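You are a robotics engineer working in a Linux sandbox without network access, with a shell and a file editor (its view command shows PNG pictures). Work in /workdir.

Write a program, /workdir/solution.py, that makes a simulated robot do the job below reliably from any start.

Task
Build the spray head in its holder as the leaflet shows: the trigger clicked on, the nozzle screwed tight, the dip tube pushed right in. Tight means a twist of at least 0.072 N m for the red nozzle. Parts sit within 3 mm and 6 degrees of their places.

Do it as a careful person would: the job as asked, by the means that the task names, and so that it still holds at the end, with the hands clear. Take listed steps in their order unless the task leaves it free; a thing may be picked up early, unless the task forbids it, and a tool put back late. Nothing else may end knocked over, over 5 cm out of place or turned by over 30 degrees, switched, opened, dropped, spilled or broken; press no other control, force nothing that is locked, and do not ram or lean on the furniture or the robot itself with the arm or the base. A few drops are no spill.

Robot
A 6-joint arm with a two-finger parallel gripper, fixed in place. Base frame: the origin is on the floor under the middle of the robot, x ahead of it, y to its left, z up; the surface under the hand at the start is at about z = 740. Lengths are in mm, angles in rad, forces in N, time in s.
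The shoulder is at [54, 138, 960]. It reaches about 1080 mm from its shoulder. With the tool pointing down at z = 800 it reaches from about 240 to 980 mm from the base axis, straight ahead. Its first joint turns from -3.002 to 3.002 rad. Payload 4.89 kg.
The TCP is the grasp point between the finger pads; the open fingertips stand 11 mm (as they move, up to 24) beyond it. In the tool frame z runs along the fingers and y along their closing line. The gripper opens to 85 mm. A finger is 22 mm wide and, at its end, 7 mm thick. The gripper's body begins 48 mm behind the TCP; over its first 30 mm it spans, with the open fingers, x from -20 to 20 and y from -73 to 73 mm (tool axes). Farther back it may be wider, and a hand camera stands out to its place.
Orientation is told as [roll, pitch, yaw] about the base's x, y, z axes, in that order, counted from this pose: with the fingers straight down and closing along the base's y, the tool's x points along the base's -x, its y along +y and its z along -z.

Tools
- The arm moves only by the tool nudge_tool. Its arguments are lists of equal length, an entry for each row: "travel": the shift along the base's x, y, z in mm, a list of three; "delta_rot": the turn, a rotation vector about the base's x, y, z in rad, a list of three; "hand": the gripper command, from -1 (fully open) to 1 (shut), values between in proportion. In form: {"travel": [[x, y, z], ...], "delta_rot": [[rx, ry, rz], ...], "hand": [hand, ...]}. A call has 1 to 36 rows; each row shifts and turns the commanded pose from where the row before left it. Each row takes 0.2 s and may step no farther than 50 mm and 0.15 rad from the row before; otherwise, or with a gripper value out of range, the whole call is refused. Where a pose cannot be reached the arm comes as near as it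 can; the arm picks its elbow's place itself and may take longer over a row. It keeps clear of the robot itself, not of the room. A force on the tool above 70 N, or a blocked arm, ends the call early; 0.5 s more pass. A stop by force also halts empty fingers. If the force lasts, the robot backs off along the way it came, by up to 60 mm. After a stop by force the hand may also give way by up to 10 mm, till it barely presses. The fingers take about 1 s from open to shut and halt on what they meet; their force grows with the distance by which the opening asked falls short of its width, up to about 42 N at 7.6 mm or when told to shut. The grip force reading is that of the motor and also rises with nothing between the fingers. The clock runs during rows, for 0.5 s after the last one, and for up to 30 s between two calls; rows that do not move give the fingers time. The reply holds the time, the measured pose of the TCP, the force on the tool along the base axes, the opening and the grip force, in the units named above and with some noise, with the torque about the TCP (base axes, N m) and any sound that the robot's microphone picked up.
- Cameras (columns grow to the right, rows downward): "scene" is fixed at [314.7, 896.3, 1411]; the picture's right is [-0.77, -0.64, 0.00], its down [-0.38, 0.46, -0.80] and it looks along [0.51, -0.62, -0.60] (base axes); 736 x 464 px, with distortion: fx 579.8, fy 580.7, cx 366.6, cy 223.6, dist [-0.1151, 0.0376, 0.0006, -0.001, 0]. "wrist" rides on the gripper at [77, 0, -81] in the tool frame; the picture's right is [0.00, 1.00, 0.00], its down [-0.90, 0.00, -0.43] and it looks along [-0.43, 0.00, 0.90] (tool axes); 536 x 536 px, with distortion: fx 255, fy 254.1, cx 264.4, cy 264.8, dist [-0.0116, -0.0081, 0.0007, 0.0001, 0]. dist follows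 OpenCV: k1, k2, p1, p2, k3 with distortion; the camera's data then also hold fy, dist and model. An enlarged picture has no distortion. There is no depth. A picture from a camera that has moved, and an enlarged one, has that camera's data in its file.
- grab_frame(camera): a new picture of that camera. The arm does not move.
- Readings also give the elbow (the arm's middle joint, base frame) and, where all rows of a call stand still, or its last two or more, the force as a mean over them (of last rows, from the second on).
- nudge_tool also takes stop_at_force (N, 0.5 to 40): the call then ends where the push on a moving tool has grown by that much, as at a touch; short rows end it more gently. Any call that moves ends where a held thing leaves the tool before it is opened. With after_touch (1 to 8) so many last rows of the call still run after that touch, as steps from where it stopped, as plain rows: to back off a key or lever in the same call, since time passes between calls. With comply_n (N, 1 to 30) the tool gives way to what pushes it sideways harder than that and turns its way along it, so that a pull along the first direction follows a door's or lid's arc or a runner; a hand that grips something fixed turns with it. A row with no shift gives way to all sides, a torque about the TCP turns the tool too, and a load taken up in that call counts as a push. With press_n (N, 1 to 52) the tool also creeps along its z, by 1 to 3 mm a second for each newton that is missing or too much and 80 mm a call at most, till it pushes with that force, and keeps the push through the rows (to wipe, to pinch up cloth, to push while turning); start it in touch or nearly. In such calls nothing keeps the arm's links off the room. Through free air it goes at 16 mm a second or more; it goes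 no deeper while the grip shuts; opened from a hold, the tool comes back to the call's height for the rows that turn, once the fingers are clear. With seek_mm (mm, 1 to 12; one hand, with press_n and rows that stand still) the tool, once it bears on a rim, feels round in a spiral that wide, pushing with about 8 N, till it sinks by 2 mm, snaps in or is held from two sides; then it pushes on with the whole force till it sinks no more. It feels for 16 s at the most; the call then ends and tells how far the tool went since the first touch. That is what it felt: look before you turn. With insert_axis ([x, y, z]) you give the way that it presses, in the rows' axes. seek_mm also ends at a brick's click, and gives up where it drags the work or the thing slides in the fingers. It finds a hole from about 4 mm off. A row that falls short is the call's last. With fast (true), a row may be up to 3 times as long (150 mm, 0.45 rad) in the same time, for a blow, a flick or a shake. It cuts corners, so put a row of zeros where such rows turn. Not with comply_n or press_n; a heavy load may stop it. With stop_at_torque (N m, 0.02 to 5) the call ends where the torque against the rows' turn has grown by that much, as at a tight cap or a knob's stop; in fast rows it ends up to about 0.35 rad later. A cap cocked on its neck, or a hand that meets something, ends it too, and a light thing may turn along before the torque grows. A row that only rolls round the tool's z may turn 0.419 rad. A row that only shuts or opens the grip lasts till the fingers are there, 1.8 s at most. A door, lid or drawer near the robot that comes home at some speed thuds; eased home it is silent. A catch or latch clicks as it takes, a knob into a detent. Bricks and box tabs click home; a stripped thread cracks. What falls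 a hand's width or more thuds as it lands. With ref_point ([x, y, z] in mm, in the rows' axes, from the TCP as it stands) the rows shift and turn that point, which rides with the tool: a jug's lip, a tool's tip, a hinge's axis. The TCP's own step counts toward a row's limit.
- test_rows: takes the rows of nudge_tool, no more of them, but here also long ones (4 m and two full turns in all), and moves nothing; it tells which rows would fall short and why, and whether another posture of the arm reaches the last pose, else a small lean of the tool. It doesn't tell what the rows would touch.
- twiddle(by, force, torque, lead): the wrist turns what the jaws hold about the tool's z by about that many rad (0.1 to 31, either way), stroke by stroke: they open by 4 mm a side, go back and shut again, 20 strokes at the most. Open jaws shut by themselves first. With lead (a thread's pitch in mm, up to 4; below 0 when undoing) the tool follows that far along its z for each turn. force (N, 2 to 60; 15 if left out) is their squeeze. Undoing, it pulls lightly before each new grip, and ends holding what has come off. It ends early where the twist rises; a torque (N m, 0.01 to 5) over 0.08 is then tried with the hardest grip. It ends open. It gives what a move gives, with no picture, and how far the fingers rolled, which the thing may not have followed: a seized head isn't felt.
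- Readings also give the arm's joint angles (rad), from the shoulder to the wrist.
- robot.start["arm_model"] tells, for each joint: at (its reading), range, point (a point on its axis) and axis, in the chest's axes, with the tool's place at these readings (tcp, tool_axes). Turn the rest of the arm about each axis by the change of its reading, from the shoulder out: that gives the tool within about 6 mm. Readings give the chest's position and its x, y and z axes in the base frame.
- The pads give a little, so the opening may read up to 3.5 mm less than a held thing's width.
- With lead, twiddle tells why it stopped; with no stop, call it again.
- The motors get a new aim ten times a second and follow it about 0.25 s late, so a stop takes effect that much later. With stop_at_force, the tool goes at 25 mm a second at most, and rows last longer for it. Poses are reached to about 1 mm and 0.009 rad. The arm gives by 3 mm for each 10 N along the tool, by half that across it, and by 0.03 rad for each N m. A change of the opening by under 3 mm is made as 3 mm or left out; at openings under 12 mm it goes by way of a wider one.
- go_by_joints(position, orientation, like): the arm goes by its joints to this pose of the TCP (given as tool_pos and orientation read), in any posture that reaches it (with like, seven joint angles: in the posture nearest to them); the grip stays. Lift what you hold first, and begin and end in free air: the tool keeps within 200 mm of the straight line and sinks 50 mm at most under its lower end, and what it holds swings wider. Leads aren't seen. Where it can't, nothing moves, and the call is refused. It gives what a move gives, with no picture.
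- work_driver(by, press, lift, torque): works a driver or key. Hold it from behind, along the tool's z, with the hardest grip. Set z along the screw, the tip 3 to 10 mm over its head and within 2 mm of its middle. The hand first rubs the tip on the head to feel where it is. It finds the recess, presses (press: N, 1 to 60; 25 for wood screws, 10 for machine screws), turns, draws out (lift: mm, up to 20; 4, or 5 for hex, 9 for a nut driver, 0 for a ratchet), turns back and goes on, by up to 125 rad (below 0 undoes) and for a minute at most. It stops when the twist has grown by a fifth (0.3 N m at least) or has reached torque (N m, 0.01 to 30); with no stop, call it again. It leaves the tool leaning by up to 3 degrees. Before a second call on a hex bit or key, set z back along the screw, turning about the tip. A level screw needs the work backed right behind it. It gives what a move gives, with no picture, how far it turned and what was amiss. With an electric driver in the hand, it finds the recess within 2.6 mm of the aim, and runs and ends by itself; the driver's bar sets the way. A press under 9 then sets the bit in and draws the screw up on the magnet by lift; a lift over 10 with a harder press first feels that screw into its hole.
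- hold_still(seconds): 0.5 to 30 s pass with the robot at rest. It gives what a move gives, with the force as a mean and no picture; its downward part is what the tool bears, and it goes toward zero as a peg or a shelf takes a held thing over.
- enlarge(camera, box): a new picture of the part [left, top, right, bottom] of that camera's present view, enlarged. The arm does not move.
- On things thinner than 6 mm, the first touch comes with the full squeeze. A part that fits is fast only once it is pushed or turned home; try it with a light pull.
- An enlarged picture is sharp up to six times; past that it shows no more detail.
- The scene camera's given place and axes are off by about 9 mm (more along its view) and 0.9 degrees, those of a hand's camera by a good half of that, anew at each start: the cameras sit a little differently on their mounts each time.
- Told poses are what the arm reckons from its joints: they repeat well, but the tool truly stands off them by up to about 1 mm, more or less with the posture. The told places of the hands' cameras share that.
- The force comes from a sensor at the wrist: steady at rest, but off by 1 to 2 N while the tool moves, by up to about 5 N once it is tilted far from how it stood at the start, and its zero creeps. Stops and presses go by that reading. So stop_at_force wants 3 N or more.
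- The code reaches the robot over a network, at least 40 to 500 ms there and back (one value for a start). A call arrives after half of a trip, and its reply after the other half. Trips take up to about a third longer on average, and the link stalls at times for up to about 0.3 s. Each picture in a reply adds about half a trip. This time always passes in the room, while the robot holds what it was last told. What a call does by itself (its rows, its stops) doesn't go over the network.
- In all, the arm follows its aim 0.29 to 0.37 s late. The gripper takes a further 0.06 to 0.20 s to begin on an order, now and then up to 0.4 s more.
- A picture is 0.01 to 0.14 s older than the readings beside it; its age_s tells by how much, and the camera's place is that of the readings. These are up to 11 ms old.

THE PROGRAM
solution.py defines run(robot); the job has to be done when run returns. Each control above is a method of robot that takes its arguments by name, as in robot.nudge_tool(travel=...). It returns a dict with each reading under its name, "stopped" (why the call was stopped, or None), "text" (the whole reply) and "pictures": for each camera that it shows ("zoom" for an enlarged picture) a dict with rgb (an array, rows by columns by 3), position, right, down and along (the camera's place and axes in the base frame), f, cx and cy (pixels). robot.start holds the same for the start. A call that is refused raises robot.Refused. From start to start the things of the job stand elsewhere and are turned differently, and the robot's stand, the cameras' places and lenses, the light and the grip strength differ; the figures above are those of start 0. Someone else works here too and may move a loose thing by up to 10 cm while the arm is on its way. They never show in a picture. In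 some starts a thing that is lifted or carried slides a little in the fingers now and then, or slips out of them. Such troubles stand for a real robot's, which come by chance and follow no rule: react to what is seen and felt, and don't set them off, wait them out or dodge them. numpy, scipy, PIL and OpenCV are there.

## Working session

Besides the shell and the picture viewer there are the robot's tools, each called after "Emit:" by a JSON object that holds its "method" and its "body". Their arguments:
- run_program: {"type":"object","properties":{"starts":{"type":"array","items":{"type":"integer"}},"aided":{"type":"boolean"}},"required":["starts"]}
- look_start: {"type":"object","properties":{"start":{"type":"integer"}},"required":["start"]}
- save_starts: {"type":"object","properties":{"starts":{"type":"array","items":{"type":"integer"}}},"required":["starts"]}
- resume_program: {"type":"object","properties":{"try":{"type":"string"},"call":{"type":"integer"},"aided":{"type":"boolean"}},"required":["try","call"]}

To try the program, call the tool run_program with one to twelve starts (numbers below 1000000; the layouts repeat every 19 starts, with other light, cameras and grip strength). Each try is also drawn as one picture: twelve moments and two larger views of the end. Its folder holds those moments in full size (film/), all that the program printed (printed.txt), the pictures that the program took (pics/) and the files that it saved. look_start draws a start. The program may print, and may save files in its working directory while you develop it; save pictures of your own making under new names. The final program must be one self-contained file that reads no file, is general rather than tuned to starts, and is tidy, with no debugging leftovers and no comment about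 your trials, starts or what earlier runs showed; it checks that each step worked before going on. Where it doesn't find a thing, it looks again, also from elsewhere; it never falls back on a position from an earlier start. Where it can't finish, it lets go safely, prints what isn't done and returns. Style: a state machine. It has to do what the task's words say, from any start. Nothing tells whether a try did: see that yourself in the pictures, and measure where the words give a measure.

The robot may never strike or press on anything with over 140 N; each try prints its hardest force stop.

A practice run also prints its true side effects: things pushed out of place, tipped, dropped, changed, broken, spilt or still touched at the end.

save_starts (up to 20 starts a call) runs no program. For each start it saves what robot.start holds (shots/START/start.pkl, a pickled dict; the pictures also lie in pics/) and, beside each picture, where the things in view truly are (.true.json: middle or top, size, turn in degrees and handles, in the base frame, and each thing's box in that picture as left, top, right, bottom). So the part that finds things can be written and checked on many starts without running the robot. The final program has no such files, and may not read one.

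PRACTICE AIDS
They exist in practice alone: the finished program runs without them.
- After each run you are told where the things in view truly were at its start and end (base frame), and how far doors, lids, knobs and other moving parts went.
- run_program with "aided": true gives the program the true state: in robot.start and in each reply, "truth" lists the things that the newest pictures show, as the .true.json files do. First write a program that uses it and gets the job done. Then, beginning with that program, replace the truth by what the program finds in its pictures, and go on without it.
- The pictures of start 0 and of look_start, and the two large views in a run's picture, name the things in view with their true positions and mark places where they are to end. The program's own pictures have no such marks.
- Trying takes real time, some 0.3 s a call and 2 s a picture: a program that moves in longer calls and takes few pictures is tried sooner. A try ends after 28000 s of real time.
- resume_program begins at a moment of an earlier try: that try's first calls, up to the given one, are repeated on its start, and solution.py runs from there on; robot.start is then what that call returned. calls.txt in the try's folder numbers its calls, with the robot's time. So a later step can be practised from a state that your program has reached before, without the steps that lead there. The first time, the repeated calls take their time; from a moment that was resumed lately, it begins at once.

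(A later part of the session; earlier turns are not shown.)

Emit:
{"method": "run_program", "body": {"starts": [6,21,23], "aided": true}}

```text
start 6: the program ran to its end; ended at 564 s after 328 calls; force stops 0; side effects: none; picture: runs/016_start6/film.png
truly, at the start (base frame, mm): spray head holder middle [634.0, 350.0, 772.0], turned 36.0 degrees; pump body middle [639.0, 610.0, 785.0], turned 179.0 degrees; steel spring middle [610.0, 44.0, 756.0], turned 6.0 degrees; blue piston middle [741.0, 159.0, 761.0], turned -18.0 degrees; orange swirl pin middle [602.0, 115.0, 759.0], turned -53.0 degrees; white dip tube middle [541.0, 182.0, 754.0], turned -172.0 degrees; green trigger middle [529.0, 554.0, 757.0], turned 81.0 degrees; red nozzle middle [672.0, 70.0, 760.0], turned 20.0 degrees; blue work board middle [613.0, 321.0, 755.0], turned -90.0 degrees; leaflet middle [891.0, 269.0, 873.0], turned -84.0 degrees
truly, at the end (base frame, mm): spray head holder middle [634.0, 351.0, 772.0], turned 36.0 degrees; pump body middle [592.0, 320.0, 809.0], turned 34.0 degrees; blue piston middle [591.0, 319.0, 819.0], turned 1.0 degrees; white dip tube middle [680.0, 383.0, 789.0], turned 36.0 degrees; green trigger middle [598.0, 324.0, 834.0], turned 34.0 degrees; red nozzle middle [571.0, 306.0, 844.0], turned 24.0 degrees; leaflet middle [891.0, 269.0, 873.0], turned -84.0 degrees; blue work board middle [612.0, 322.0, 755.0], turned -90.0 degrees
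  -0.08  0.  ] [-0. -0.  0.]
[285] confirm tube False 0.73 [1.59 0.12 0.  ] -0.001
[285] line up [1.58 0.17 0.  ] [ 0. -0. -0.]
[289] gripped 5.9 35.4 [ 0.2 -2.4  0.5] [-0.05, 0.03, 0.09]
[290] STATE carry tube t=502
[293] in hand tube 0.66 [ 1.78  0.29 -0.  ] [-0.01  0.    0.02]
[293] in hand tube 0.7 [-0.23  0.04  0.39] [0.01 0.19 0.01]
[293] confirm holder False 0.66 [ 0.01  0.07 -0.  ] -0.003
[293] line up [-1.21 -1.29  0.  ] [0.   0.   0.01]
[295] in hand tube 0.64 [ 1.37 -0.05  0.  ] [0.01 0.   0.  ]
[295] in hand tube 0.57 [ 5.88 -0.31  3.91] [ 0.01  0.07 -0.01]
[295] confirm holder False 0.51 [ 0.86  0.17 -0.  ] 0.007
[295] line up [-0.47 -0.32 -0.  ] [-0.01 -0.01  0.01]
[297] STATE insert tube t=519
[299] insert 0 0 False out 2.885 [ 2.4 -1.1  0.7]
[299] STATE push_tube tube t=524
[301] press [-0.4 -0.3  0. ] -0.279 [ 2.2 -1.3  0.6] [-0.03, -0.12, -0.16] 5.9
[302] press [-1.6 -1.1  0.2] -0.9 [ 1.  -0.7  0.6] [-0.04, -0.11, -0.09] 5.9
[303] press [-1.6 -1.2  0.2] -1.261 [ 0.7 -0.9  0.6] [-0.03, -0.08, -0.1] 5.9
[304] press [-2.5 -1.9  0.4] -0.607 [ 1.  -0.2  0.4] [-0.06, -0.02, -0.07] 5.9
[305] press [-3.3 -2.3  0.2] -0.221 [ 2.2 -1.2  0.2] [-0.07, 0.01, -0.16] 5.9
[306] press [-4.1 -3.1  0.3] -0.436 [ 1.5 -0.6  0. ] [-0.05, 0.01, -0.1] 5.9
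[307] press [-4.1 -3.2  0.3] -0.666 [ 1.  -0.3  0.3] [-0.08, 0.0, -0.09] 5.9
[308] press [-5.2 -4.2  0.3] -0.409 [1.1 0.  0. ] [-0.1, 0.06, -0.07] 5.9
[309] press [-5.2 -4.2  0.3] -0.571 [0.9 0.  0. ] [-0.11, 0.04, -0.07] 5.9
[310] press [-6.4 -4.9  0.4] -0.711 [ 0.8 -0.1  0.1] [-0.05, 0.01, -0.06] 5.9
[311] press [-6.4 -4.9  0.4] -0.792 [ 0.7 -0.1  0.1] [-0.06, 0.01, -0.06] 5.9
[312] press [-7.4 -5.8  0.3] -1.138 [0.2 0.  0. ] [-0.08, -0.09, -0.04] 5.9
[313] press [-8.2 -6.5  0.4] -1.175 [ 0.3 -0.2  0.1] [-0.04, 0.02, -0.04] 5.9
[314] press [-8.7 -7.   0.6] -1.557 [-0.1 -0.3  0.8] [0.0, -0.03, -0.02] 5.9
[315] press [-9.5 -7.4  0.5] -1.499 [-0.1 -0.2  0.6] [-0.03, -0.02, -0.05] 5.9
[316] press [-9.4 -7.3  0.5] -0.859 [0.4 0.2 0.4] [-0.07, 0.03, -0.03] 5.9
[317] press [-10.8  -8.1   0.7] -0.616 [0.7 0.2 0.2] [-0.03, -0.01, -0.05] 5.9
[318] press [-11.   -9.1   0.4] -0.877 [-0.2  1.   0.2] [-0.04, 0.01, -0.02] 5.9
[319] clicked False -11.384
[319] STATE release tube t=547
[322] STATE inspect tube t=553
[328] AFTER tube 0.844 [-0.34 -0.15  0.41] x->0.2 z[0.001 0.002 1.   ] TRUE [680.0, 383.0, 789.0] yaw 36.0 tilt 20 TRUE [592.0, 320.0, 809.0] yaw 34.0 tilt 0
[328] STATE finish  t=563
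done: the spray head is built

start 21: the program ran to its end; ended at 771 s after 434 calls; force stops 0; side effects: none; picture: runs/016_start21/film.png
truly, at the start (base frame, mm): spray head holder middle [735.0, 361.0, 772.0], turned 93.0 degrees; pump body middle [815.0, 511.0, 785.0], turned 16.0 degrees; steel spring middle [666.0, 44.0, 756.0], turned 173.0 degrees; blue piston middle [844.0, 228.0, 761.0], turned -86.0 degrees; orange swirl pin middle [696.0, 94.0, 759.0], turned 144.0 degrees; white dip tube middle [585.0, 76.0, 752.0], turned 120.0 degrees; green trigger middle [689.0, 532.0, 757.0], turned -165.0 degrees; red nozzle middle [789.0, 52.0, 760.0], turned 165.0 degrees
truly, at the end (base frame, mm): spray head holder middle [734.0, 360.0, 772.0], turned 94.0 degrees; pump body middle [798.0, 300.0, 780.0], turned 62.0 degrees; blue piston middle [805.0, 295.0, 774.0], turned 173.0 degrees; white dip tube middle [732.0, 395.0, 785.0], turned 93.0 degrees; green trigger middle [820.0, 296.0, 766.0], turned 62.0 degrees; red nozzle middle [813.0, 263.0, 764.0], turned 23.0 degrees; blue work board middle [720.0, 320.0, 755.0], turned -90.0 degrees; leaflet middle [1031.0, 340.0, 873.0], turned -95.0 degrees
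  2.63  0.  ] 0.002
[386] line up [-0.66  0.66 -0.  ] [ 0.   -0.01  0.01]
setback: the tube met something above its seat
[389] STATE recover tube t=701
[390] STATE find tube t=706
[397] study holder [] ['0.84/1.00/0.3']
[397]   levelled [736.41 359.82 749.84] x->93.4 z[-0.  0.  1.] middle [736.41 359.82 772.74] TRUE [735.0, 361.0, 772.0] yaw 93.0 tilt 0
[397] STATE replan tube t=714
[397] STATE carry tube t=714
[400] in hand tube 0.93 [1.97 0.29 0.  ] [ 0.   -0.    0.01]
[400] in hand tube 0.97 [-3.49  0.21 -2.01] [0.   0.15 0.01]
[400] confirm holder False 0.87 [-0.63  1.8  -0.  ] -0.005
[400] line up [-0.48 -0.17 -0.  ] [ 0. -0. -0.]
[402] STATE insert tube t=728
[404] insert 0 0 False out 3.717 [0.7 2.1 1.3]
[404] STATE push_tube tube t=733
[406] press [ 0.  -0.3  0.1] -0.505 [0.8 1.6 1.5] [0.05, -0.2, -0.12] 5.9
[407] press [ 0.2 -1.7  0.3] 0.505 [0.6 2.6 1.6] [0.05, -0.25, -0.15] 5.9
[408] press [ 0.2 -2.   0.3] -0.599 [0.7 1.5 1.8] [0.1, -0.21, -0.14] 5.9
[409] press [ 0.  -2.6 -0.1] 0.311 [0.5 2.4 1.6] [0.08, -0.31, -0.17] 5.9
[410] press [-0.1 -4.1 -0.2] 0.178 [1.1 2.3 1.5] [0.11, -0.22, -0.17] 5.9
[411] press [ 0.2 -4.6 -0.2] 0.171 [-0.6  2.2  2.1] [0.08, -0.14, -0.06] 5.9
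[412] press [ 0.  -5.2 -0.1] 0.094 [0.8 2.2 1.4] [0.12, -0.2, -0.16] 5.9
[413] press [-0.1 -5.7 -0.1] 0.528 [2.  2.7 1.3] [0.1, -0.14, -0.19] 5.9
[414] press [ 0.1 -7.5 -0.1] 0.383 [1.  2.5 1.3] [0.11, -0.21, -0.15] 5.9
[415] press [ 0.1 -7.8 -0.1] -0.111 [0.9 2.  1.4] [0.06, -0.19, -0.14] 5.9
[416] press [ 0.2 -8.4 -0.2] 0.533 [1.9 2.7 1.3] [0.09, -0.16, -0.18] 5.9
[417] press [ 0.1 -9.7 -0.2] 0.328 [2.  2.5 1. ] [0.09, -0.18, -0.2] 5.5
[418] press [  0.1 -10.   -0.2] -0.449 [1.6 1.7 0.9] [0.12, -0.18, -0.17] 5.9
[419] press [  0.  -11.6  -0.4] -0.36 [1.8 1.8 0.6] [0.07, -0.14, -0.18] 5.9
[420] press [  0.  -12.4  -0.1] 0.644 [1.7 2.8 0.3] [0.04, -0.21, -0.21] 5.9
[421] press [  0.5 -13.    0.1] -0.96 [ 0.   1.1 -1. ] [0.01, -0.17, -0.09] 5.9
[422] press [  0.2 -13.8  -0.3] 0.04 [1.8 2.2 0.2] [0.04, -0.15, -0.19] 5.9
[423] press [  0.2 -14.   -0.3] -0.637 [1.4 1.5 0.2] [0.07, -0.19, -0.18] 5.9
[424] press [  0.2 -15.4   0. ] -0.409 [ 2.7  1.8 -1.4] [-0.04, -0.13, -0.21] 5.9
[425] clicked False -11.832
[425] STATE release tube t=757
[428] STATE inspect tube t=762
[434] AFTER tube 0.607 [ 6.56  1.84 -1.87] x->0.1 z[-0.052 -0.004  0.999] TRUE [732.0, 395.0, 785.0] yaw 93.0 tilt 68 TRUE [798.0, 300.0, 780.0] yaw 62.0 tilt 120
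[434] STATE finish  t=770
done: the spray head is built

start 23: the program ran to its end; ended at 1022 s after 568 calls; force stops 0; side effects: sh tube is still touched; picture: runs/016_start23/film.png
truly, at the start (base frame, mm): spray head holder middle [620.0, 342.0, 772.0], turned 89.0 degrees; pump body middle [713.0, 656.0, 785.0], turned 51.0 degrees; steel spring middle [587.0, 94.0, 756.0], turned -96.0 degrees; blue piston middle [754.0, 179.0, 761.0], turned 113.0 degrees; orange swirl pin middle [506.0, 288.0, 759.0], turned -90.0 degrees; white dip tube middle [517.0, 158.0, 752.0], turned 175.0 degrees; green trigger middle [593.0, 599.0, 757.0], turned 132.0 degrees; red nozzle middle [722.0, 124.0, 760.0], turned 89.0 degrees
truly, at the end (base frame, mm): spray head holder middle [621.0, 342.0, 772.0], turned 89.0 degrees; pump body middle [619.0, 295.0, 814.0], turned 89.0 degrees; blue piston middle [620.0, 296.0, 824.0], turned -166.0 degrees; white dip tube middle [623.0, 407.0, 804.0], turned 89.0 degrees; green trigger middle [620.0, 307.0, 837.0], turned 88.0 degrees; red nozzle middle [619.0, 277.0, 853.0], turned 84.0 degrees; blue work board middle [620.0, 370.0, 755.0], turned -90.0 degrees; leaflet middle [925.0, 454.0, 873.0], turned -98.0 degrees
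5 -5.87] [ 0.18  0.   -0.02]
[518] in hand tube 0.0 [0. 0. 0.] [-0.  0. -0.]
[518] in hand tube 0.0 [0. 0. 0.] [-0.  0. -0.]
setback: the tube has slid in the fingers
[518] STATE recover tube t=932
[520] STATE find tube t=938
[527] study holder [] ['0.50/1.00/-0.0', '0.87/1.00/-0.0', '0.50/1.00/-0.0', '0.88/1.00/-0.0', '0.86/1.00/0.9']
[527]   levelled [622.05 343.02 749.24] x->88.7 z[-0. -0.  1.] middle [622.05 343.02 772.14] TRUE [621.0, 342.0, 772.0] yaw 89.0 tilt 0
[527] STATE replan tube t=946
[527] STATE carry tube t=946
setback: a move fell short (None)
[528] STATE recover tube t=954
[530] STATE find tube t=959
setback: a move fell short (None)
[531] STATE recover tube t=963
[532] STATE find tube t=964
[539] study holder [] ['0.50/1.00/-0.0', '0.84/1.00/-0.0', '0.50/1.00/-0.0', '0.69/1.00/-0.0', '0.87/1.00/0.5']
[539]   levelled [621.9  343.14 749.63] x->88.8 z[-0. -0.  1.] middle [621.9  343.14 772.53] TRUE [621.0, 342.0, 772.0] yaw 89.0 tilt 0
[539] STATE replan tube t=970
[539] STATE put_down tube t=970
[541] in hand tube 0.79 [3.57 0.38 0.  ] [-0.    0.    0.01]
[541] in hand tube 0.95 [2.57 0.28 5.49] [-0.    0.04  0.01]
[541] line up [0.42 0.65 5.32] [ 0.04 -0.01  0.01]
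[543] in hand tube 0.95 [ 1.06 -0.03 -0.  ] [ 0.01 -0.   -0.  ]
[543] in hand tube 0.95 [ 1.37 -0.07  0.59] [-0.   -0.02  0.  ]
[543] line up [0.16 1.03 0.25] [0.   0.01 0.  ]
[545]   stopped: stopped in row 11: the force on the tool changed by as much as was asked; the commanded pose now lies on the row's line, as far along as the tool got
[547] put down [0.22 0.13 2.43]
[550] STATE find tube t=991
[557] study tube [] ['0.97/0.03/1.0', '0.97/0.03/1.0', '0.97/0.03/1.0', '0.75/-0.05/-3.8', '0.75/-0.04/-3.1', '0.76/-0.04/-3.4', '0.97/0.03/1.0']
[557]   levelled [712.38 156.2  752.69] x->156.3 z[-0.     1.     0.028] middle [712.37 232.17 754.84] TRUE [711.0, 231.0, 754.0] yaw 90.0 tilt 67
[557] STATE plan tube t=1000
[557] plan True 4 6.19 15 [712.37 220.58 775.29] x->-90.0 z[-0.     0.028 -1.   ] 6.427 [-20.77  -0.    65.  ] x->-92.0 z[ 1.  0. -0.]
[557] STATE pick tube t=1000
[560] confirm tube False 0.94 [-0.73  0.3   0.  ] -0.0
[560] line up [-0.72  0.3   0.  ] [-0.  0. -0.]
[564] gripped 5.9 32.5 [0.1 0.3 0. ] [-0.03, -0.01, -0.01]
[565] STATE carry tube t=1015
[568] in hand tube 0.13 [-0.89 -0.36 -0.  ] [-0.01  0.   -0.03]
[568] in hand tube 0.13 [-5.13  0.36 -4.98] [-0.    0.13  0.01]
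setback: the tube has slid in the fingers
[568] STATE give_up tube t=1022
not done: tube
```

```bash
cd /workdir; for s in 6 21 23; do echo "=== $s"; grep -E "setback|AFTER|insert [-0-9]|twiddled|plan (True|False)|put down|heard|clicked" runs/016_start$s/printed.txt | cut -c1-220; done
```

```text
=== 6
[31] plan True 0 5.754 33 [665.84 609.87 793.36] x->-1.0 z[ 0. -0. -1.] 6.844 [-3.    0.   43.54] x->-180.0 z[ 0.  0. -1.]
[48] insert 0 0 True out 1.0 [ 0.3 -0.1  0.6]
[57] AFTER body 0.833 [-0.09  0.81  0.47] x->-0.1 z[ 0.    -0.002  1.   ] TRUE [592.0, 321.0, 809.0] yaw 36.0 tilt 0 TRUE [592.0, 321.0, 809.0] yaw 36.0 tilt 0
[64] plan True 0 6.666 20.2 [610.18  45.19 780.86] x->-151.1 z[-0.  0. -1.] 2.88 [ 0.   -0.   31.45] x->161.4 z[-0.  0. -1.]
setback: the spring has moved
setback: the spring is not where it was
[92] plan True 0 6.964 20.2 [518.59  41.68 780.89] x->172.4 z[-0.  0. -1.] 2.88 [ 0.   -0.   31.45] x->161.4 z[-0.  0. -1.]
[107] insert 0 0 False out 18.127 [ 0.  -0.4  0.4]
[116] AFTER spring 0.0 [-0. -0.  0.] x->-18.6 z[ 0. -0.  1.] TRUE [590.0, 319.0, 800.0] yaw 16.0 tilt 0 TRUE [592.0, 321.0, 809.0] yaw 36.0 tilt 0
[123] plan True 0 6.94 24.2 [739.88 159.87 787.  ] x->-170.9 z[ 0.  0. -1.] 4.478 [-0.    0.   37.33] x->176.4 z[ 0. -0. -1.]
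[140] insert 0 0 True out 0.349 [-0.1  0.2  1.8]
[149] AFTER piston 0.731 [0.49 0.8  0.15] x->-4.2 z[-0.001 -0.012  1.   ] TRUE [591.0, 321.0, 819.0] yaw 1.0 tilt 0 TRUE [592.0, 321.0, 809.0] yaw 36.0 tilt 0
[156] plan True 0 5.59 32.2 [525.05 532.6  778.91] x->-99.4 z[-0.057 -0.351 -0.934] 3.914 [-8.   -0.   27.58] x->-180.0 z[ 0.  0. -1.]
[175] insert 0 0 True out 11.168 [0.2 0.1 0.9]
[180] insert 0 0.7 True out 11.568 [-0.1  0.4  0.8]
[184] insert 0 -0.7 True out 0.67 [-0.1  0.1  0.8]
[191]   TEXT heard: snap
[201] AFTER trigger 0.846 [-0.61 -0.36 -0.02] x->-0.1 z[0.005 0.006 1.   ] TRUE [598.0, 324.0, 834.0] yaw 35.0 tilt 0 TRUE [591.0, 320.0, 809.0] yaw 36.0 tilt 0
[208] plan True 0 6.935 17 [601.36 116.07 788.96] x->-174.4 z[-0.  0. -1.] 2.986 [-0.    0.   39.61] x->161.4 z[ 0. -0. -1.]
[226] insert 0 0 True out -0.442 [0.6 0.2 1.5]
[235] AFTER pin 0.662 [-0.29  0.49  0.16] x->-17.7 z[ 0.002 -0.     1.   ] TRUE [571.0, 306.0, 841.0] yaw -42.0 tilt 0 TRUE [591.0, 320.0, 809.0] yaw 36.0 tilt 0
[242] plan True 0 6.966 30.0 [671.78  70.34 781.92] x->170.1 z[ 0. -0. -1.] 4.372 [-0.    0.   32.68] x->161.4 z[ 0. -0. -1.]
[261] insert 0 0 True out 4.658 [-0.3  0.   1. ]
[262] twiddled {'stopped': 'the twist at the wrist rose to the torque asked for', 'heard': None, 'fingers rolled': 12.811, 'strokes': 7, 'ft_torque': [0.06, -0.03, 0.0], 'width': 32.0} 2.06
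[271] AFTER nozzle 0.679 [ 0.58 -0.25 -0.16] x->-16.9 z[ 0.013 -0.023  1.   ] TRUE [572.0, 306.0, 844.0] yaw 27.0 tilt 0 TRUE [592.0, 321.0, 809.0] yaw 37.0 tilt 0
[278] plan True 3 6.9 15 [588.29 189.45 773.89] x->-171.9 z[-0.027 -0.004 -1.   ] 5.56 [-20.77  -0.    52.  ] x->109.0 z[1. 0. 0.]
[299] insert 0 0 False out 2.885 [ 2.4 -1.1  0.7]
[319] clicked False -11.384
[328] AFTER tube 0.844 [-0.34 -0.15  0.41] x->0.2 z[0.001 0.002 1.   ] TRUE [680.0, 383.0, 789.0] yaw 36.0 tilt 20 TRUE [592.0, 320.0, 809.0] yaw 34.0 tilt 0
=== 21
[31] plan True 0 6.917 33 [788.59 502.05 794.69] x->-163.6 z[ 0.  0. -1.] 6.289 [-3.   -0.   43.54] x->-180.0 z[ 0.  0. -1.]
[48] insert 0 0 True out 1.048 [ 0.1 -0.2  1.1]
[57] AFTER body 0.871 [-1.17 -0.07  1.04] x->-0.3 z[0.003 0.002 1.   ] TRUE [738.0, 308.0, 809.0] yaw 93.0 tilt 0 TRUE [738.0, 308.0, 809.0] yaw 93.0 tilt 0
[64] plan True 0 6.951 20.2 [667.47  42.66 781.44] x->165.7 z[-0. -0. -1.] 2.369 [ 0.    0.   31.45] x->160.5 z[-0. -0. -1.]
setback: the spring has moved
[78] plan True 0 2.063 20.2 [616.05  77.13 781.14] x->-135.2 z[ 0.  0. -1.] 2.369 [ 0.    0.   31.45] x->160.5 z[-0. -0. -1.]
[95] insert 0 0 False out 18.284 [-0.1  0.  -0.2]
[104] AFTER spring 0.0 [0. 0. 0.] x->-19.5 z[0. 0. 1.] TRUE [740.0, 307.0, 800.0] yaw -170.0 tilt 0 TRUE [738.0, 308.0, 809.0] yaw 93.0 tilt 0
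[111] plan True 0 6.952 24.2 [845.   226.85 787.78] x->-167.8 z[ 0.  0. -1.] 3.938 [ 0.    0.   37.33] x->175.5 z[-0. -0. -1.]
[127] insert 0 0 True out -0.691 [-0.5 -0.4  0.6]
[136] AFTER piston 0.655 [-0.47 -0.66  0.22] x->-5.2 z[ 0.011 -0.003  1.   ] TRUE [739.0, 307.0, 819.0] yaw -11.0 tilt 0 TRUE [738.0, 308.0, 809.0] yaw 94.0 tilt 0
[143] plan True 5 6.846 32.2 [719.51 539.09 782.14] x->-165.3 z[ 0.006 -0.001 -1.   ] 2.182 [-16.46  -0.    26.01] x->0.0 z[ 0.359 -0.    -0.933]
[161] insert 0 0 True out 1.064 [0.2 0.2 0.2]
[168]   TEXT heard: snap
[178] AFTER trigger 0.839 [ 0.7  -0.09 -0.33] x->-0.8 z[0.    0.001 1.   ] TRUE [738.0, 316.0, 834.0] yaw 92.0 tilt 0 TRUE [738.0, 308.0, 809.0] yaw 94.0 tilt 0
[185] plan True 0 6.976 17 [697.05  92.84 790.43] x->173.5 z[ 0. -0. -1.] 2.976 [-0.   -0.   39.61] x->100.5 z[ 0.  0. -1.]
[201] insert 0 0 True out -0.062 [-0.3  0.   0.5]
[210] AFTER pin 0.721 [ 1.24  0.45 -0.12] x->-80.6 z[-0.008 -0.025  1.   ] TRUE [739.0, 284.0, 841.0] yaw 163.0 tilt 0 TRUE [738.0, 309.0, 809.0] yaw 94.0 tilt 0
[217] plan True 0 6.938 30.0 [789.84  50.87 783.46] x->-179.4 z[ 0. -0. -1.] 4.361 [ 0.    0.   32.68] x->100.5 z[-0. -0. -1.]
[233] insert 0 0 True out 4.171 [-0.1  0.1  0.1]
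[234] twiddled {'stopped': 'the twist at the wrist rose to the torque asked for', 'heard': None, 'fingers rolled': 12.846, 'strokes': 7, 'ft_torque': [-0.05, -0.04, -0.02], 'width': 31.1} 1.173
[243] AFTER nozzle 0.641 [-0.3   0.19 -0.08] x->-78.4 z[ 0.002 -0.02   1.   ] TRUE [740.0, 284.0, 844.0] yaw 155.0 tilt 0 TRUE [738.0, 309.0, 809.0] yaw 95.0 tilt 0
[250] plan True 3 6.31 15 [595.55  54.98 775.15] x->120.3 z[ 0.039 -0.066 -0.997] 6.068 [-20.77  -0.    52.  ] x->139.8 z[1. 0. 0.]
setback: the tube met something above its seat
setback: the tube met something above its seat
[298] put down [ 0.28 -0.21  1.8 ]
[308] plan True 3 6.332 15 [632.13 368.07 776.35] x->-89.8 z[ 0.    -0.024 -1.   ] 6.069 [-20.77  -0.    52.  ] x->117.8 z[1. 0. 0.]
setback: the tube met something above its seat
setback: the tube met something above its seat
[362] put down [-0.41 -0.09 -1.25]
[372] plan True 3 6.33 15 [630.54 368.27 776.34] x->-89.4 z[ 0.    -0.024 -1.   ] 6.069 [-20.77  -0.    52.  ] x->100.0 z[1. 0. 0.]
setback: the tube met something above its seat
[404] insert 0 0 False out 3.717 [0.7 2.1 1.3]
[425] clicked False -11.832
[434] AFTER tube 0.607 [ 6.56  1.84 -1.87] x->0.1 z[-0.052 -0.004  0.999] TRUE [732.0, 395.0, 785.0] yaw 93.0 tilt 68 TRUE [798.0, 300.0, 780.0] yaw 62.0 tilt 120
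=== 23
[31] plan True 0 6.558 33 [695.92 635.73 794.22] x->-128.9 z[ 0.  0. -1.] 6.337 [-3.    0.   43.54] x->180.0 z[ 0. -0. -1.]
[48] insert 0 0 True out 6.224 [-0.4 -0.2  0.6]
[53] insert 0 0.7 True out 5.837 [-0.9  0.   3. ]
[58] insert 0 -0.7 True out 1.319 [-2.7  0.1  1. ]
[67] AFTER body 0.833 [ 0.55 -0.9   0.6 ] x->0.3 z[-0.002  0.004  1.   ] TRUE [620.0, 290.0, 809.0] yaw 89.0 tilt 0 TRUE [620.0, 290.0, 809.0] yaw 89.0 tilt 0
[74] plan True 0 6.954 20.2 [588.39  95.23 782.  ] x->170.5 z[-0.  0. -1.] 2.442 [ 0.   -0.   31.45] x->157.0 z[-0.  0. -1.]
[89] insert 0 0 False out 17.363 [-0.7  0.3  0. ]
[98] AFTER spring 0.0 [0. 0. 0.] x->-23.0 z[ 0. -0.  1.] TRUE [621.0, 290.0, 800.0] yaw -18.0 tilt 0 TRUE [620.0, 290.0, 809.0] yaw 89.0 tilt 0
[105] plan True 0 6.995 24.2 [755.1  179.93 787.74] x->-175.7 z[-0.  0. -1.] 4.011 [ 0.   -0.   37.33] x->172.0 z[-0.  0. -1.]
[123] insert 0 0 True out 0.087 [-0.8  0.4  1. ]
[132] AFTER piston 0.889 [ 0.78 -0.37  0.46] x->-6.1 z[-0.008  0.01   1.   ] TRUE [620.0, 290.0, 819.0] yaw -171.0 tilt 0 TRUE [620.0, 291.0, 809.0] yaw 89.0 tilt 0
[139] plan True 0 5.113 32.2 [609.62 583.77 780.75] x->-47.4 z[ 0.243 -0.267 -0.932] 3.357 [-8.    0.   27.58] x->-180.0 z[ 0. -0. -1.]
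[160] insert 0 0 True out 11.531 [-0.7  0.3 -0.1]
[165] insert 0 0.7 True out 1.141 [-0.6 -0.2  3.1]
[171]   TEXT heard: snap
[181] AFTER trigger 0.835 [-0.18 -0.22 -0.05] x->-0.5 z[ 0.001 -0.023  1.   ] TRUE [620.0, 298.0, 834.0] yaw 88.0 tilt 0 TRUE [620.0, 291.0, 809.0] yaw 89.0 tilt 0
[188] plan True 0 6.956 17 [507.06 288.95 790.16] x->-166.7 z[ 0.  0. -1.] 2.926 [ 0.   -0.   39.61] x->97.0 z[-0.  0. -1.]
[207] insert 0 0 True out 0.142 [-0.5  0.5  1. ]
[216] AFTER pin 0.55 [ 0.46 -0.65  0.68] x->-82.4 z[0.001 0.028 1.   ] TRUE [620.0, 266.0, 841.0] yaw -97.0 tilt 0 TRUE [620.0, 291.0, 809.0] yaw 89.0 tilt 0
[223] plan True 0 6.959 30.0 [723.31 124.96 782.84] x->174.6 z[-0.  0. -1.] 4.317 [ 0.   -0.   32.68] x->97.0 z[-0.  0. -1.]
[239] insert 0 0 True out 4.473 [-0.5  0.1  0.3]
[240] twiddled {'stopped': 'the twist at the wrist rose to the torque asked for', 'heard': None, 'fingers rolled': 12.723, 'strokes': 7, 'ft_torque': [-0.06, -0.08, -0.01], 'width': 31.6} 2.683
[249] AFTER nozzle 0.707 [-0.03  1.03  0.55] x->-81.5 z[-0.001 -0.024  1.   ] TRUE [619.0, 266.0, 844.0] yaw 86.0 tilt 0 TRUE [619.0, 291.0, 809.0] yaw 90.0 tilt 0
[256] plan False 13 6.914 15 [498.59 160.5  774.07] x->175.0 z[ 0.004 -0.    -1.   ] 6.144 [711.53 137.5  774.97] x->-90.0 z[-0.    -0.026 -1.   ]
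[272] put down [ 0.07 -0.67  1.38]
[282] plan True 4 6.112 15 [712.27 169.47 775.31] x->90.0 z[-0.    -0.024 -1.   ] 6.428 [-20.77  -0.    65.  ] x->-25.1 z[1. 0. 0.]
setback: the tube has slid in the fingers
setback: the tube has slid in the fingers
[322] put down [0.27 0.53 6.16]
[332] plan True 4 6.175 15 [711.86 218.04 774.8 ] x->-89.7 z[-0.     0.031 -1.   ] 6.427 [-20.77  -0.    65.  ] x->-33.0 z[1. 0. 0.]
setback: the tube has slid in the fingers
setback: the tube has slid in the fingers
setback: a move fell short (None)
setback: a move fell short (None)
[383] put down [0.43 0.18 6.58]
[393] plan True 4 6.191 15 [712.83 219.15 775.5 ] x->-89.9 z[-0.     0.027 -1.   ] 6.427 [-20.77  -0.    65.  ] x->-141.0 z[ 1.  0. -0.]
setback: the tube has slid in the fingers
setback: the tube has slid in the fingers
[432] put down [-0.04  0.98  5.03]
[442] plan True 4 6.188 15 [712.   217.99 775.24] x->-90.0 z[-0.     0.028 -1.   ] 6.427 [-20.77  -0.    65.  ] x->70.7 z[1. 0. 0.]
setback: the tube has slid in the fingers
setback: the tube has slid in the fingers
[481] put down [0.41 0.17 4.02]
[491] plan True 4 6.186 15 [712.04 216.98 775.68] x->-89.9 z[-0.     0.028 -1.   ] 6.427 [-20.77  -0.    65.  ] x->163.5 z[ 1.  0. -0.]
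setback: the tube has moved
[503] plan True 4 6.231 15 [709.85 138.73 776.11] x->-101.0 z[ 0.005  0.026 -1.   ] 6.427 [-20.77  -0.    65.  ] x->163.5 z[ 1.  0. -0.]
setback: the tube has slid in the fingers
setback: a move fell short (None)
setback: a move fell short (None)
[547] put down [0.22 0.13 2.43]
[557] plan True 4 6.19 15 [712.37 220.58 775.29] x->-90.0 z[-0.     0.028 -1.   ] 6.427 [-20.77  -0.    65.  ] x->-92.0 z[ 1.  0. -0.]
setback: the tube has slid in the fingers
```

```bash
cd /workdir; cat > dev/sh.py <<'E'
#!/usr/bin/env python3
"""sh.py RUN pattern... : sheet of overlays -> /tmp/a.jpg"""
import sys,glob,cv2,numpy as np,os
run=glob.glob(f'/workdir/runs/{sys.argv[1]}*')[0]
tiles=[]
for p in sys.argv[2:]:
    for f in sorted(glob.glob(f'{run}/{p}')):
        im=cv2.imread(f)
        if im.shape[0]!=536: im=cv2.resize(im,(536,536*im.shape[0]//im.shape[1])); im=np.vstack([im,np.zeros((536-im.shape[0],536,3),np.uint8)]) if im.shape[0]<536 else im[:536]
        for k in range(im.shape[1]//536):
            t=im[:,k*536:(k+1)*536].copy(); cv2.putText(t,os.path.basename(f)[:28],(4,16),0,.55,(0,255,255),1); tiles.append(t)
tiles=tiles[:12]; c=3 if len(tiles)<=9 else 4
while len(tiles)%c: tiles.append(np.zeros_like(tiles[0]))
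S=np.vstack([np.hstack(tiles[i:i+c]) for i in range(0,len(tiles),c)])
if c==4: S=cv2.resize(S,None,fx=.75,fy=.75,interpolation=cv2.INTER_AREA)
cv2.imwrite('/tmp/a.jpg',S); print(len(tiles))
E
chmod +x dev/sh.py; grep -n "" runs/016_start21/printed.txt | sed -n '/find tube/,$p' | head -120 | cut -c1-200; ls runs/016_start21/ | tail -45 | tr '\n' ' '
```

```text
147:[243] STATE find tube t=445
148:[250] study tube [] ['0.95/-0.08/0.5', '0.82/0.07/1.7', '0.96/-0.08/0.5', '0.79/0.08/2.3', '0.93/-0.08/0.7', '0.80/0.06/0.8', '0.80/0.08/2.2']
149:[250]   levelled [622.55   8.86 758.43] x->-113.2 z[-0.504  0.86  -0.077] middle [584.27  74.25 752.6 ] TRUE [584.0, 75.0, 752.0] yaw 120.0 tilt 74
150:[250] STATE plan tube t=452
151:[250] plan True 3 6.31 15 [595.55  54.98 775.15] x->120.3 z[ 0.039 -0.066 -0.997] 6.068 [-20.77  -0.    52.  ] x->139.8 z[1. 0. 0.]
152:[250] STATE pick tube t=452
153:[253] confirm tube False 0.97 [-0.45  0.54  0.  ] -0.0
154:[253] line up [-0.45  0.54  0.  ] [-0. -0. -0.]
155:[257] gripped 5.9 38.2 [-0.4 -0.1 -0.5] [-0.03, -0.04, -0.01]
156:[258] STATE carry tube t=468
157:[260]   stopped: stopped in row 3: the force on the tool changed by as much as was asked; the commanded pose now lies on the row's line, as far along as the tool got
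158:[262]   stopped: stopped in row 3: the force on the tool changed by as much as was asked; the commanded pose now lies on the row's line, as far along as the tool got
159:[264]   stopped: stopped in row 3: the force on the tool changed by as much as was asked; the commanded pose now lies on the row's line, as far along as the tool got
160:[266]   stopped: stopped in row 3: the force on the tool changed by as much as was asked; the commanded pose now lies on the row's line, as far along as the tool got
161:setback: the tube met something above its seat
162:[267] STATE recover tube t=484
163:[269] STATE find tube t=490
164:[276] study holder [] ['0.51/1.00/-0.0', '0.89/1.00/-0.0', '0.50/1.00/-0.0', '0.89/1.00/-0.0', '0.92/1.00/1.0']
165:[276]   levelled [736.3  359.75 749.59] x->93.5 z[-0.  0.  1.] middle [736.3  359.75 772.49] TRUE [735.0, 361.0, 772.0] yaw 94.0 tilt 0
166:[276] STATE replan tube t=498
167:[276] STATE carry tube t=498
168:[278]   stopped: stopped in row 5: the force on the tool changed by as much as was asked; the commanded pose now lies on the row's line, as far along as the tool got
169:setback: the tube met something above its seat
170:[280] STATE recover tube t=510
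171:[281] STATE find tube t=515
172:[288] study holder [] ['0.47/1.00/-0.0', '0.80/1.00/-0.0', '0.47/1.00/-0.0', '0.80/1.00/-0.0', '0.47/1.00/-0.0', '0.80/1.00/-0.0', '0.82/1.00/0.9']
173:[288]   levelled [736.31 359.61 750.06] x->93.5 z[-0.  0.  1.] middle [736.31 359.61 772.96] TRUE [735.0, 361.0, 772.0] yaw 94.0 tilt 0
174:[288] STATE replan tube t=524
175:[288] STATE put_down tube t=524
176:[290] in hand tube 0.87 [2.6  0.03 0.  ] [-0.   -0.    0.01]
177:[290] in hand tube 0.97 [-0.1  -0.05  1.49] [-0.01 -0.1   0.  ]
178:[290] line up [-0.2   2.6  -0.07] [-0.   -0.    0.01]
179:[292] in hand tube 0.86 [-0.05 -0.1   0.  ] [-0. -0.  0.]
180:[292] in hand tube 0.98 [-2.58 -0.08  1.45] [-0.  -0.1 -0. ]
181:[292] line up [ 0.03 -0.43 -1.15] [-0.1  -0.   -0.01]
182:[294] in hand tube 0.99 [-0.01  0.01 -0.  ] [ 0. -0. -0.]
183:[294] in hand tube 0.99 [-0.04 -0.12  2.55] [-0.    0.04  0.  ]
184:[294] line up [ 0.03 -0.01  0.  ] [-0.  0. -0.]
185:[296]   stopped: stopped in row 10: the force on the tool changed by as much as was asked; the commanded pose now lies on the row's line, as far along as the tool got
186:[298] put down [ 0.28 -0.21  1.8 ]
187:[301] STATE find tube t=547
188:[308] study tube [] ['0.95/0.02/2.3', '0.79/-0.03/-1.1', '0.95/0.02/2.3']
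189:[308]   levelled [631.95 419.56 754.36] x->-172.7 z[ 0.004 -1.     0.024] middle [632.22 343.58 756.17] TRUE [631.0, 345.0, 754.0] yaw -90.0 tilt 67
190:[308] STATE plan tube t=555
191:[308] plan True 3 6.332 15 [632.13 368.07 776.35] x->-89.8 z[ 0.    -0.024 -1.   ] 6.069 [-20.77  -0.    52.  ] x->117.8 z[1. 0. 0.]
192:[308] STATE pick tube t=555
193:[311] confirm tube False 0.97 [-0.35 -0.7  -0.  ] -0.0
194:[311] line up [-0.36 -0.7  -0.  ] [-0. -0. -0.]
195:[315] gripped 5.9 38.1 [-0.7  0.4 -0.1] [-0.09, -0.12, 0.0]
196:[316] STATE carry tube t=570
197:[320] in hand tube 0.96 [-1.7   0.09  0.  ] [0. 0. 0.]
198:[320] in hand tube 0.93 [-6.16 -0.03 -3.43] [0.01 0.16 0.  ]
199:[320] confirm holder False 0.88 [-0.57 -0.47 -0.  ] -0.019
200:[320] line up [ 0.05  1.27 -0.  ] [ 0.   -0.   -0.02]
201:[322] in hand tube 0.77 [-0.05  0.28  0.  ] [0.01 0.   0.  ]
202:[322] in hand tube 0.9 [-3.78 -0.1  -2.73] [-0.01  0.12  0.  ]
203:[322] confirm holder False 0.9 [-0.16  1.26 -0.  ] 0.007
204:[322] line up [-0.42  7.23 -0.72] [-0.12  0.    0.01]
205:[324] in hand tube 0.89 [-3.07 -0.34 -0.  ] [-0. -0. -0.]
206:[324] in hand tube 0.91 [-4.96 -0.24 -1.62] [ 0.    0.07 -0.  ]
207:[324] confirm holder False 1.0 [ 0.18 -1.97  0.  ] 0.012
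208:[324] line up [-0.31  1.06 -0.36] [-0.    0.    0.01]
209:[326]   stopped: stopped in row 10: the force on the tool changed by as much as was asked; the commanded pose now lies on the row's line, as far along as the tool got
210:setback: the tube met something above its seat
211:[328] STATE recover tube t=592
212:[330] STATE find tube t=598
213:[337] study holder [] ['0.87/1.00/1.4']
214:[337]   levelled [736.33 359.67 749.72] x->93.5 z[-0.  0.  1.] middle [736.33 359.67 772.62] TRUE [735.0, 361.0, 772.0] yaw 94.0 tilt 0
215:[337] STATE replan tube t=607
216:[337] STATE carry tube t=607
217:[340] in hand tube 0.9 [-1.76 -0.02  0.  ] [ 0.  0. -0.]
218:[340] in hand tube 0.93 [-5.42 -0.17 -5.39] [ 0.    0.11 -0.  ]
219:[340] confirm holder False 0.97 [-0.3  -1.85 -0.  ] -0.007
220:[340] line up [-0.11 -0.09 -0.2 ] [ 0.   -0.   -0.01]
221:[342]   stopped: stopped in row 8: the force on the tool changed by as much as was asked; the commanded pose now lies on the row's line, as far along as the tool got
222:setback: the tube met something above its seat
223:[344] STATE recover tube t=623
224:[345] STATE find tube t=628
225:[352] study holder [] ['0.48/1.00/-0.0', '0.84/1.00/1.0']
226:[352]   levelled [736.17 360.22 749.02] x->93.4 z[-0.  0.  1.] middle [736.17 360.22 771.92] TRUE [735.0, 361.0, 772.0] yaw 93.0 tilt 0
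227:[352] STATE replan tube t=637
228:[352] STATE put_down tube t=637
229:[354] in hand tube 0.82 [1.2  0.39 0.  ] [-0.01  0.    0.01]
230:[354] in hand tube 0.92 [5.07 0.13 6.34] [ 0.   -0.02  0.01]
231:[354] line up [0.19 1.19 0.11] [-0.   -0.01  0.01]
232:[356] in hand tube 0.84 [ 2.4  -0.01  0.  ] [ 0.01 -0.    0.  ]
233:[356] in hand tube 0.98 [ 7.93 -0.12  4.2 ] [ 0.   -0.06  0.  ]
234:[356] line up [-0.16  8.91  3.62] [-0.06  0.    0.  ]
235:[358] in hand tube 0.95 [-0.05 -0.13 -0.  ] [-0.01  0.   -0.  ]
236:[358] in hand tube 0.98 [-0.09 -0.   -0.46] [ 0.   -0.04 -0.  ]
237:[358] line up [-0.24 -0.05 -0.  ] [ 0.   -0.01 -0.  ]
238:[360]   stopped: stopped in row 13: the force on the tool changed by as much as was asked; the commanded pose now lies on the row's line, as far along as the tool got
239:[362] put down [-0.41 -0.09 -1.25]
240:[365] STATE find tube t=659
241:[372] study tube [] ['0.96/0.02/2.3', '0.83/-0.03/-0.9', '0.95/0.02/2.3']
242:[372]   levelled [630.03 419.76 754.36] x->-112.2 z[ 0.01  -1.     0.024] middle [630.78 343.78 756.15] TRUE [630.0, 345.0, 754.0] yaw -89.0 tilt 67
243:[372] STATE plan tube t=667
244:[372] plan True 3 6.33 15 [630.54 368.27 776.34] x->-89.4 z[ 0.    -0.024 -1.   ] 6.069 [-20.77  -0.    52.  ] x->100.0 z[1. 0. 0.]
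245:[372] STATE pick tube t=667
246:[375] confirm tube False 0.99 [-0.03 -0.62 -0.  ] -0.0
247:[375] line up [-0.05 -0.62 -0.  ] [-0. -0. -0.]
248:[379] gripped 5.9 38.4 [-1.5  0.6 -0.9] [-0.14, -0.22, 0.02]
249:[380] STATE carry tube t=682
250:[384] in hand tube 0.7 [-2.31  0.33  0.  ] [-0.01  0.    0.  ]
251:[384] in hand tube 0.77 [-4.95  0.19  1.99] [-0.01  0.11  0.01]
252:[384] confirm holder False 1.0 [-0.28  2.87  0.  ] -0.002
253:[384] line up [-0.5   5.17  0.  ] [-0.    0.01  0.  ]
254:[386] in hand tube 0.87 [ 1.94  0.47 -0.  ] [0.01 0.   0.01]
255:[386] in hand tube 0.91 [-5.24  0.32  4.85] [-0.01  0.08  0.01]
256:[386] confirm holder False 0.97 [-0.28  2.63  0.  ] 0.002
257:[386] line up [-0.66  0.66 -0.  ] [ 0.   -0.01  0.01]
258:setback: the tube met something above its seat
259:[389] STATE recover tube t=701
260:[390] STATE find tube t=706
261:[397] study holder [] ['0.84/1.00/0.3']
262:[397]   levelled [736.41 359.82 749.84] x->93.4 z[-0.  0.  1.] middle [736.41 359.82 772.74] TRUE [735.0, 361.0, 772.0] yaw 93.0 tilt 0
263:[397] STATE replan tube t=714
264:[397] STATE carry tube t=714
265:[400] in hand tube 0.93 [1.97 0.29 0.  ] [ 0.   -0.    0.01]
266:[400] in hand tube 0.97 [-3.49  0.21 -2.01] [0.   0.15 0.01]
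ov027_196_handpin.jpg ov028_196_confirmbody.jpg ov029_210_afterpin.jpg ov030_217_nozzle.jpg ov031_220_confirmnozzle.jpg ov032_228_handnozzle.jpg ov033_228_confirmbody.jpg ov034_243_afternozzle.jpg ov035_250_tube.jpg ov036_253_confirmtube.jpg ov037_276_holder.jpg ov038_288_holder.jpg ov039_290_handtube.jpg ov040_292_handtube.jpg ov041_294_handtube.jpg ov042_308_tube.jpg ov043_311_confirmtube.jpg ov044_320_handtube.jpg ov045_320_confirmholder.jpg ov046_322_handtube.jpg ov047_322_confirmholder.jpg ov048_324_handtube.jpg ov049_324_confirmholder.jpg ov050_337_holder.jpg ov051_340_handtube.jpg ov052_340_confirmholder.jpg ov053_352_holder.jpg ov054_354_handtube.jpg ov055_356_handtube.jpg ov056_358_handtube.jpg ov057_372_tube.jpg ov058_375_confirmtube.jpg ov059_384_handtube.jpg ov060_384_confirmholder.jpg ov061_386_handtube.jpg ov062_386_confirmholder.jpg ov063_397_holder.jpg ov064_400_handtube.jpg ov065_400_confirmholder.jpg ov066_405_tube.jpg ov067_434_aftertube.jpg pics printed.txt solution.py states.pkl 
```

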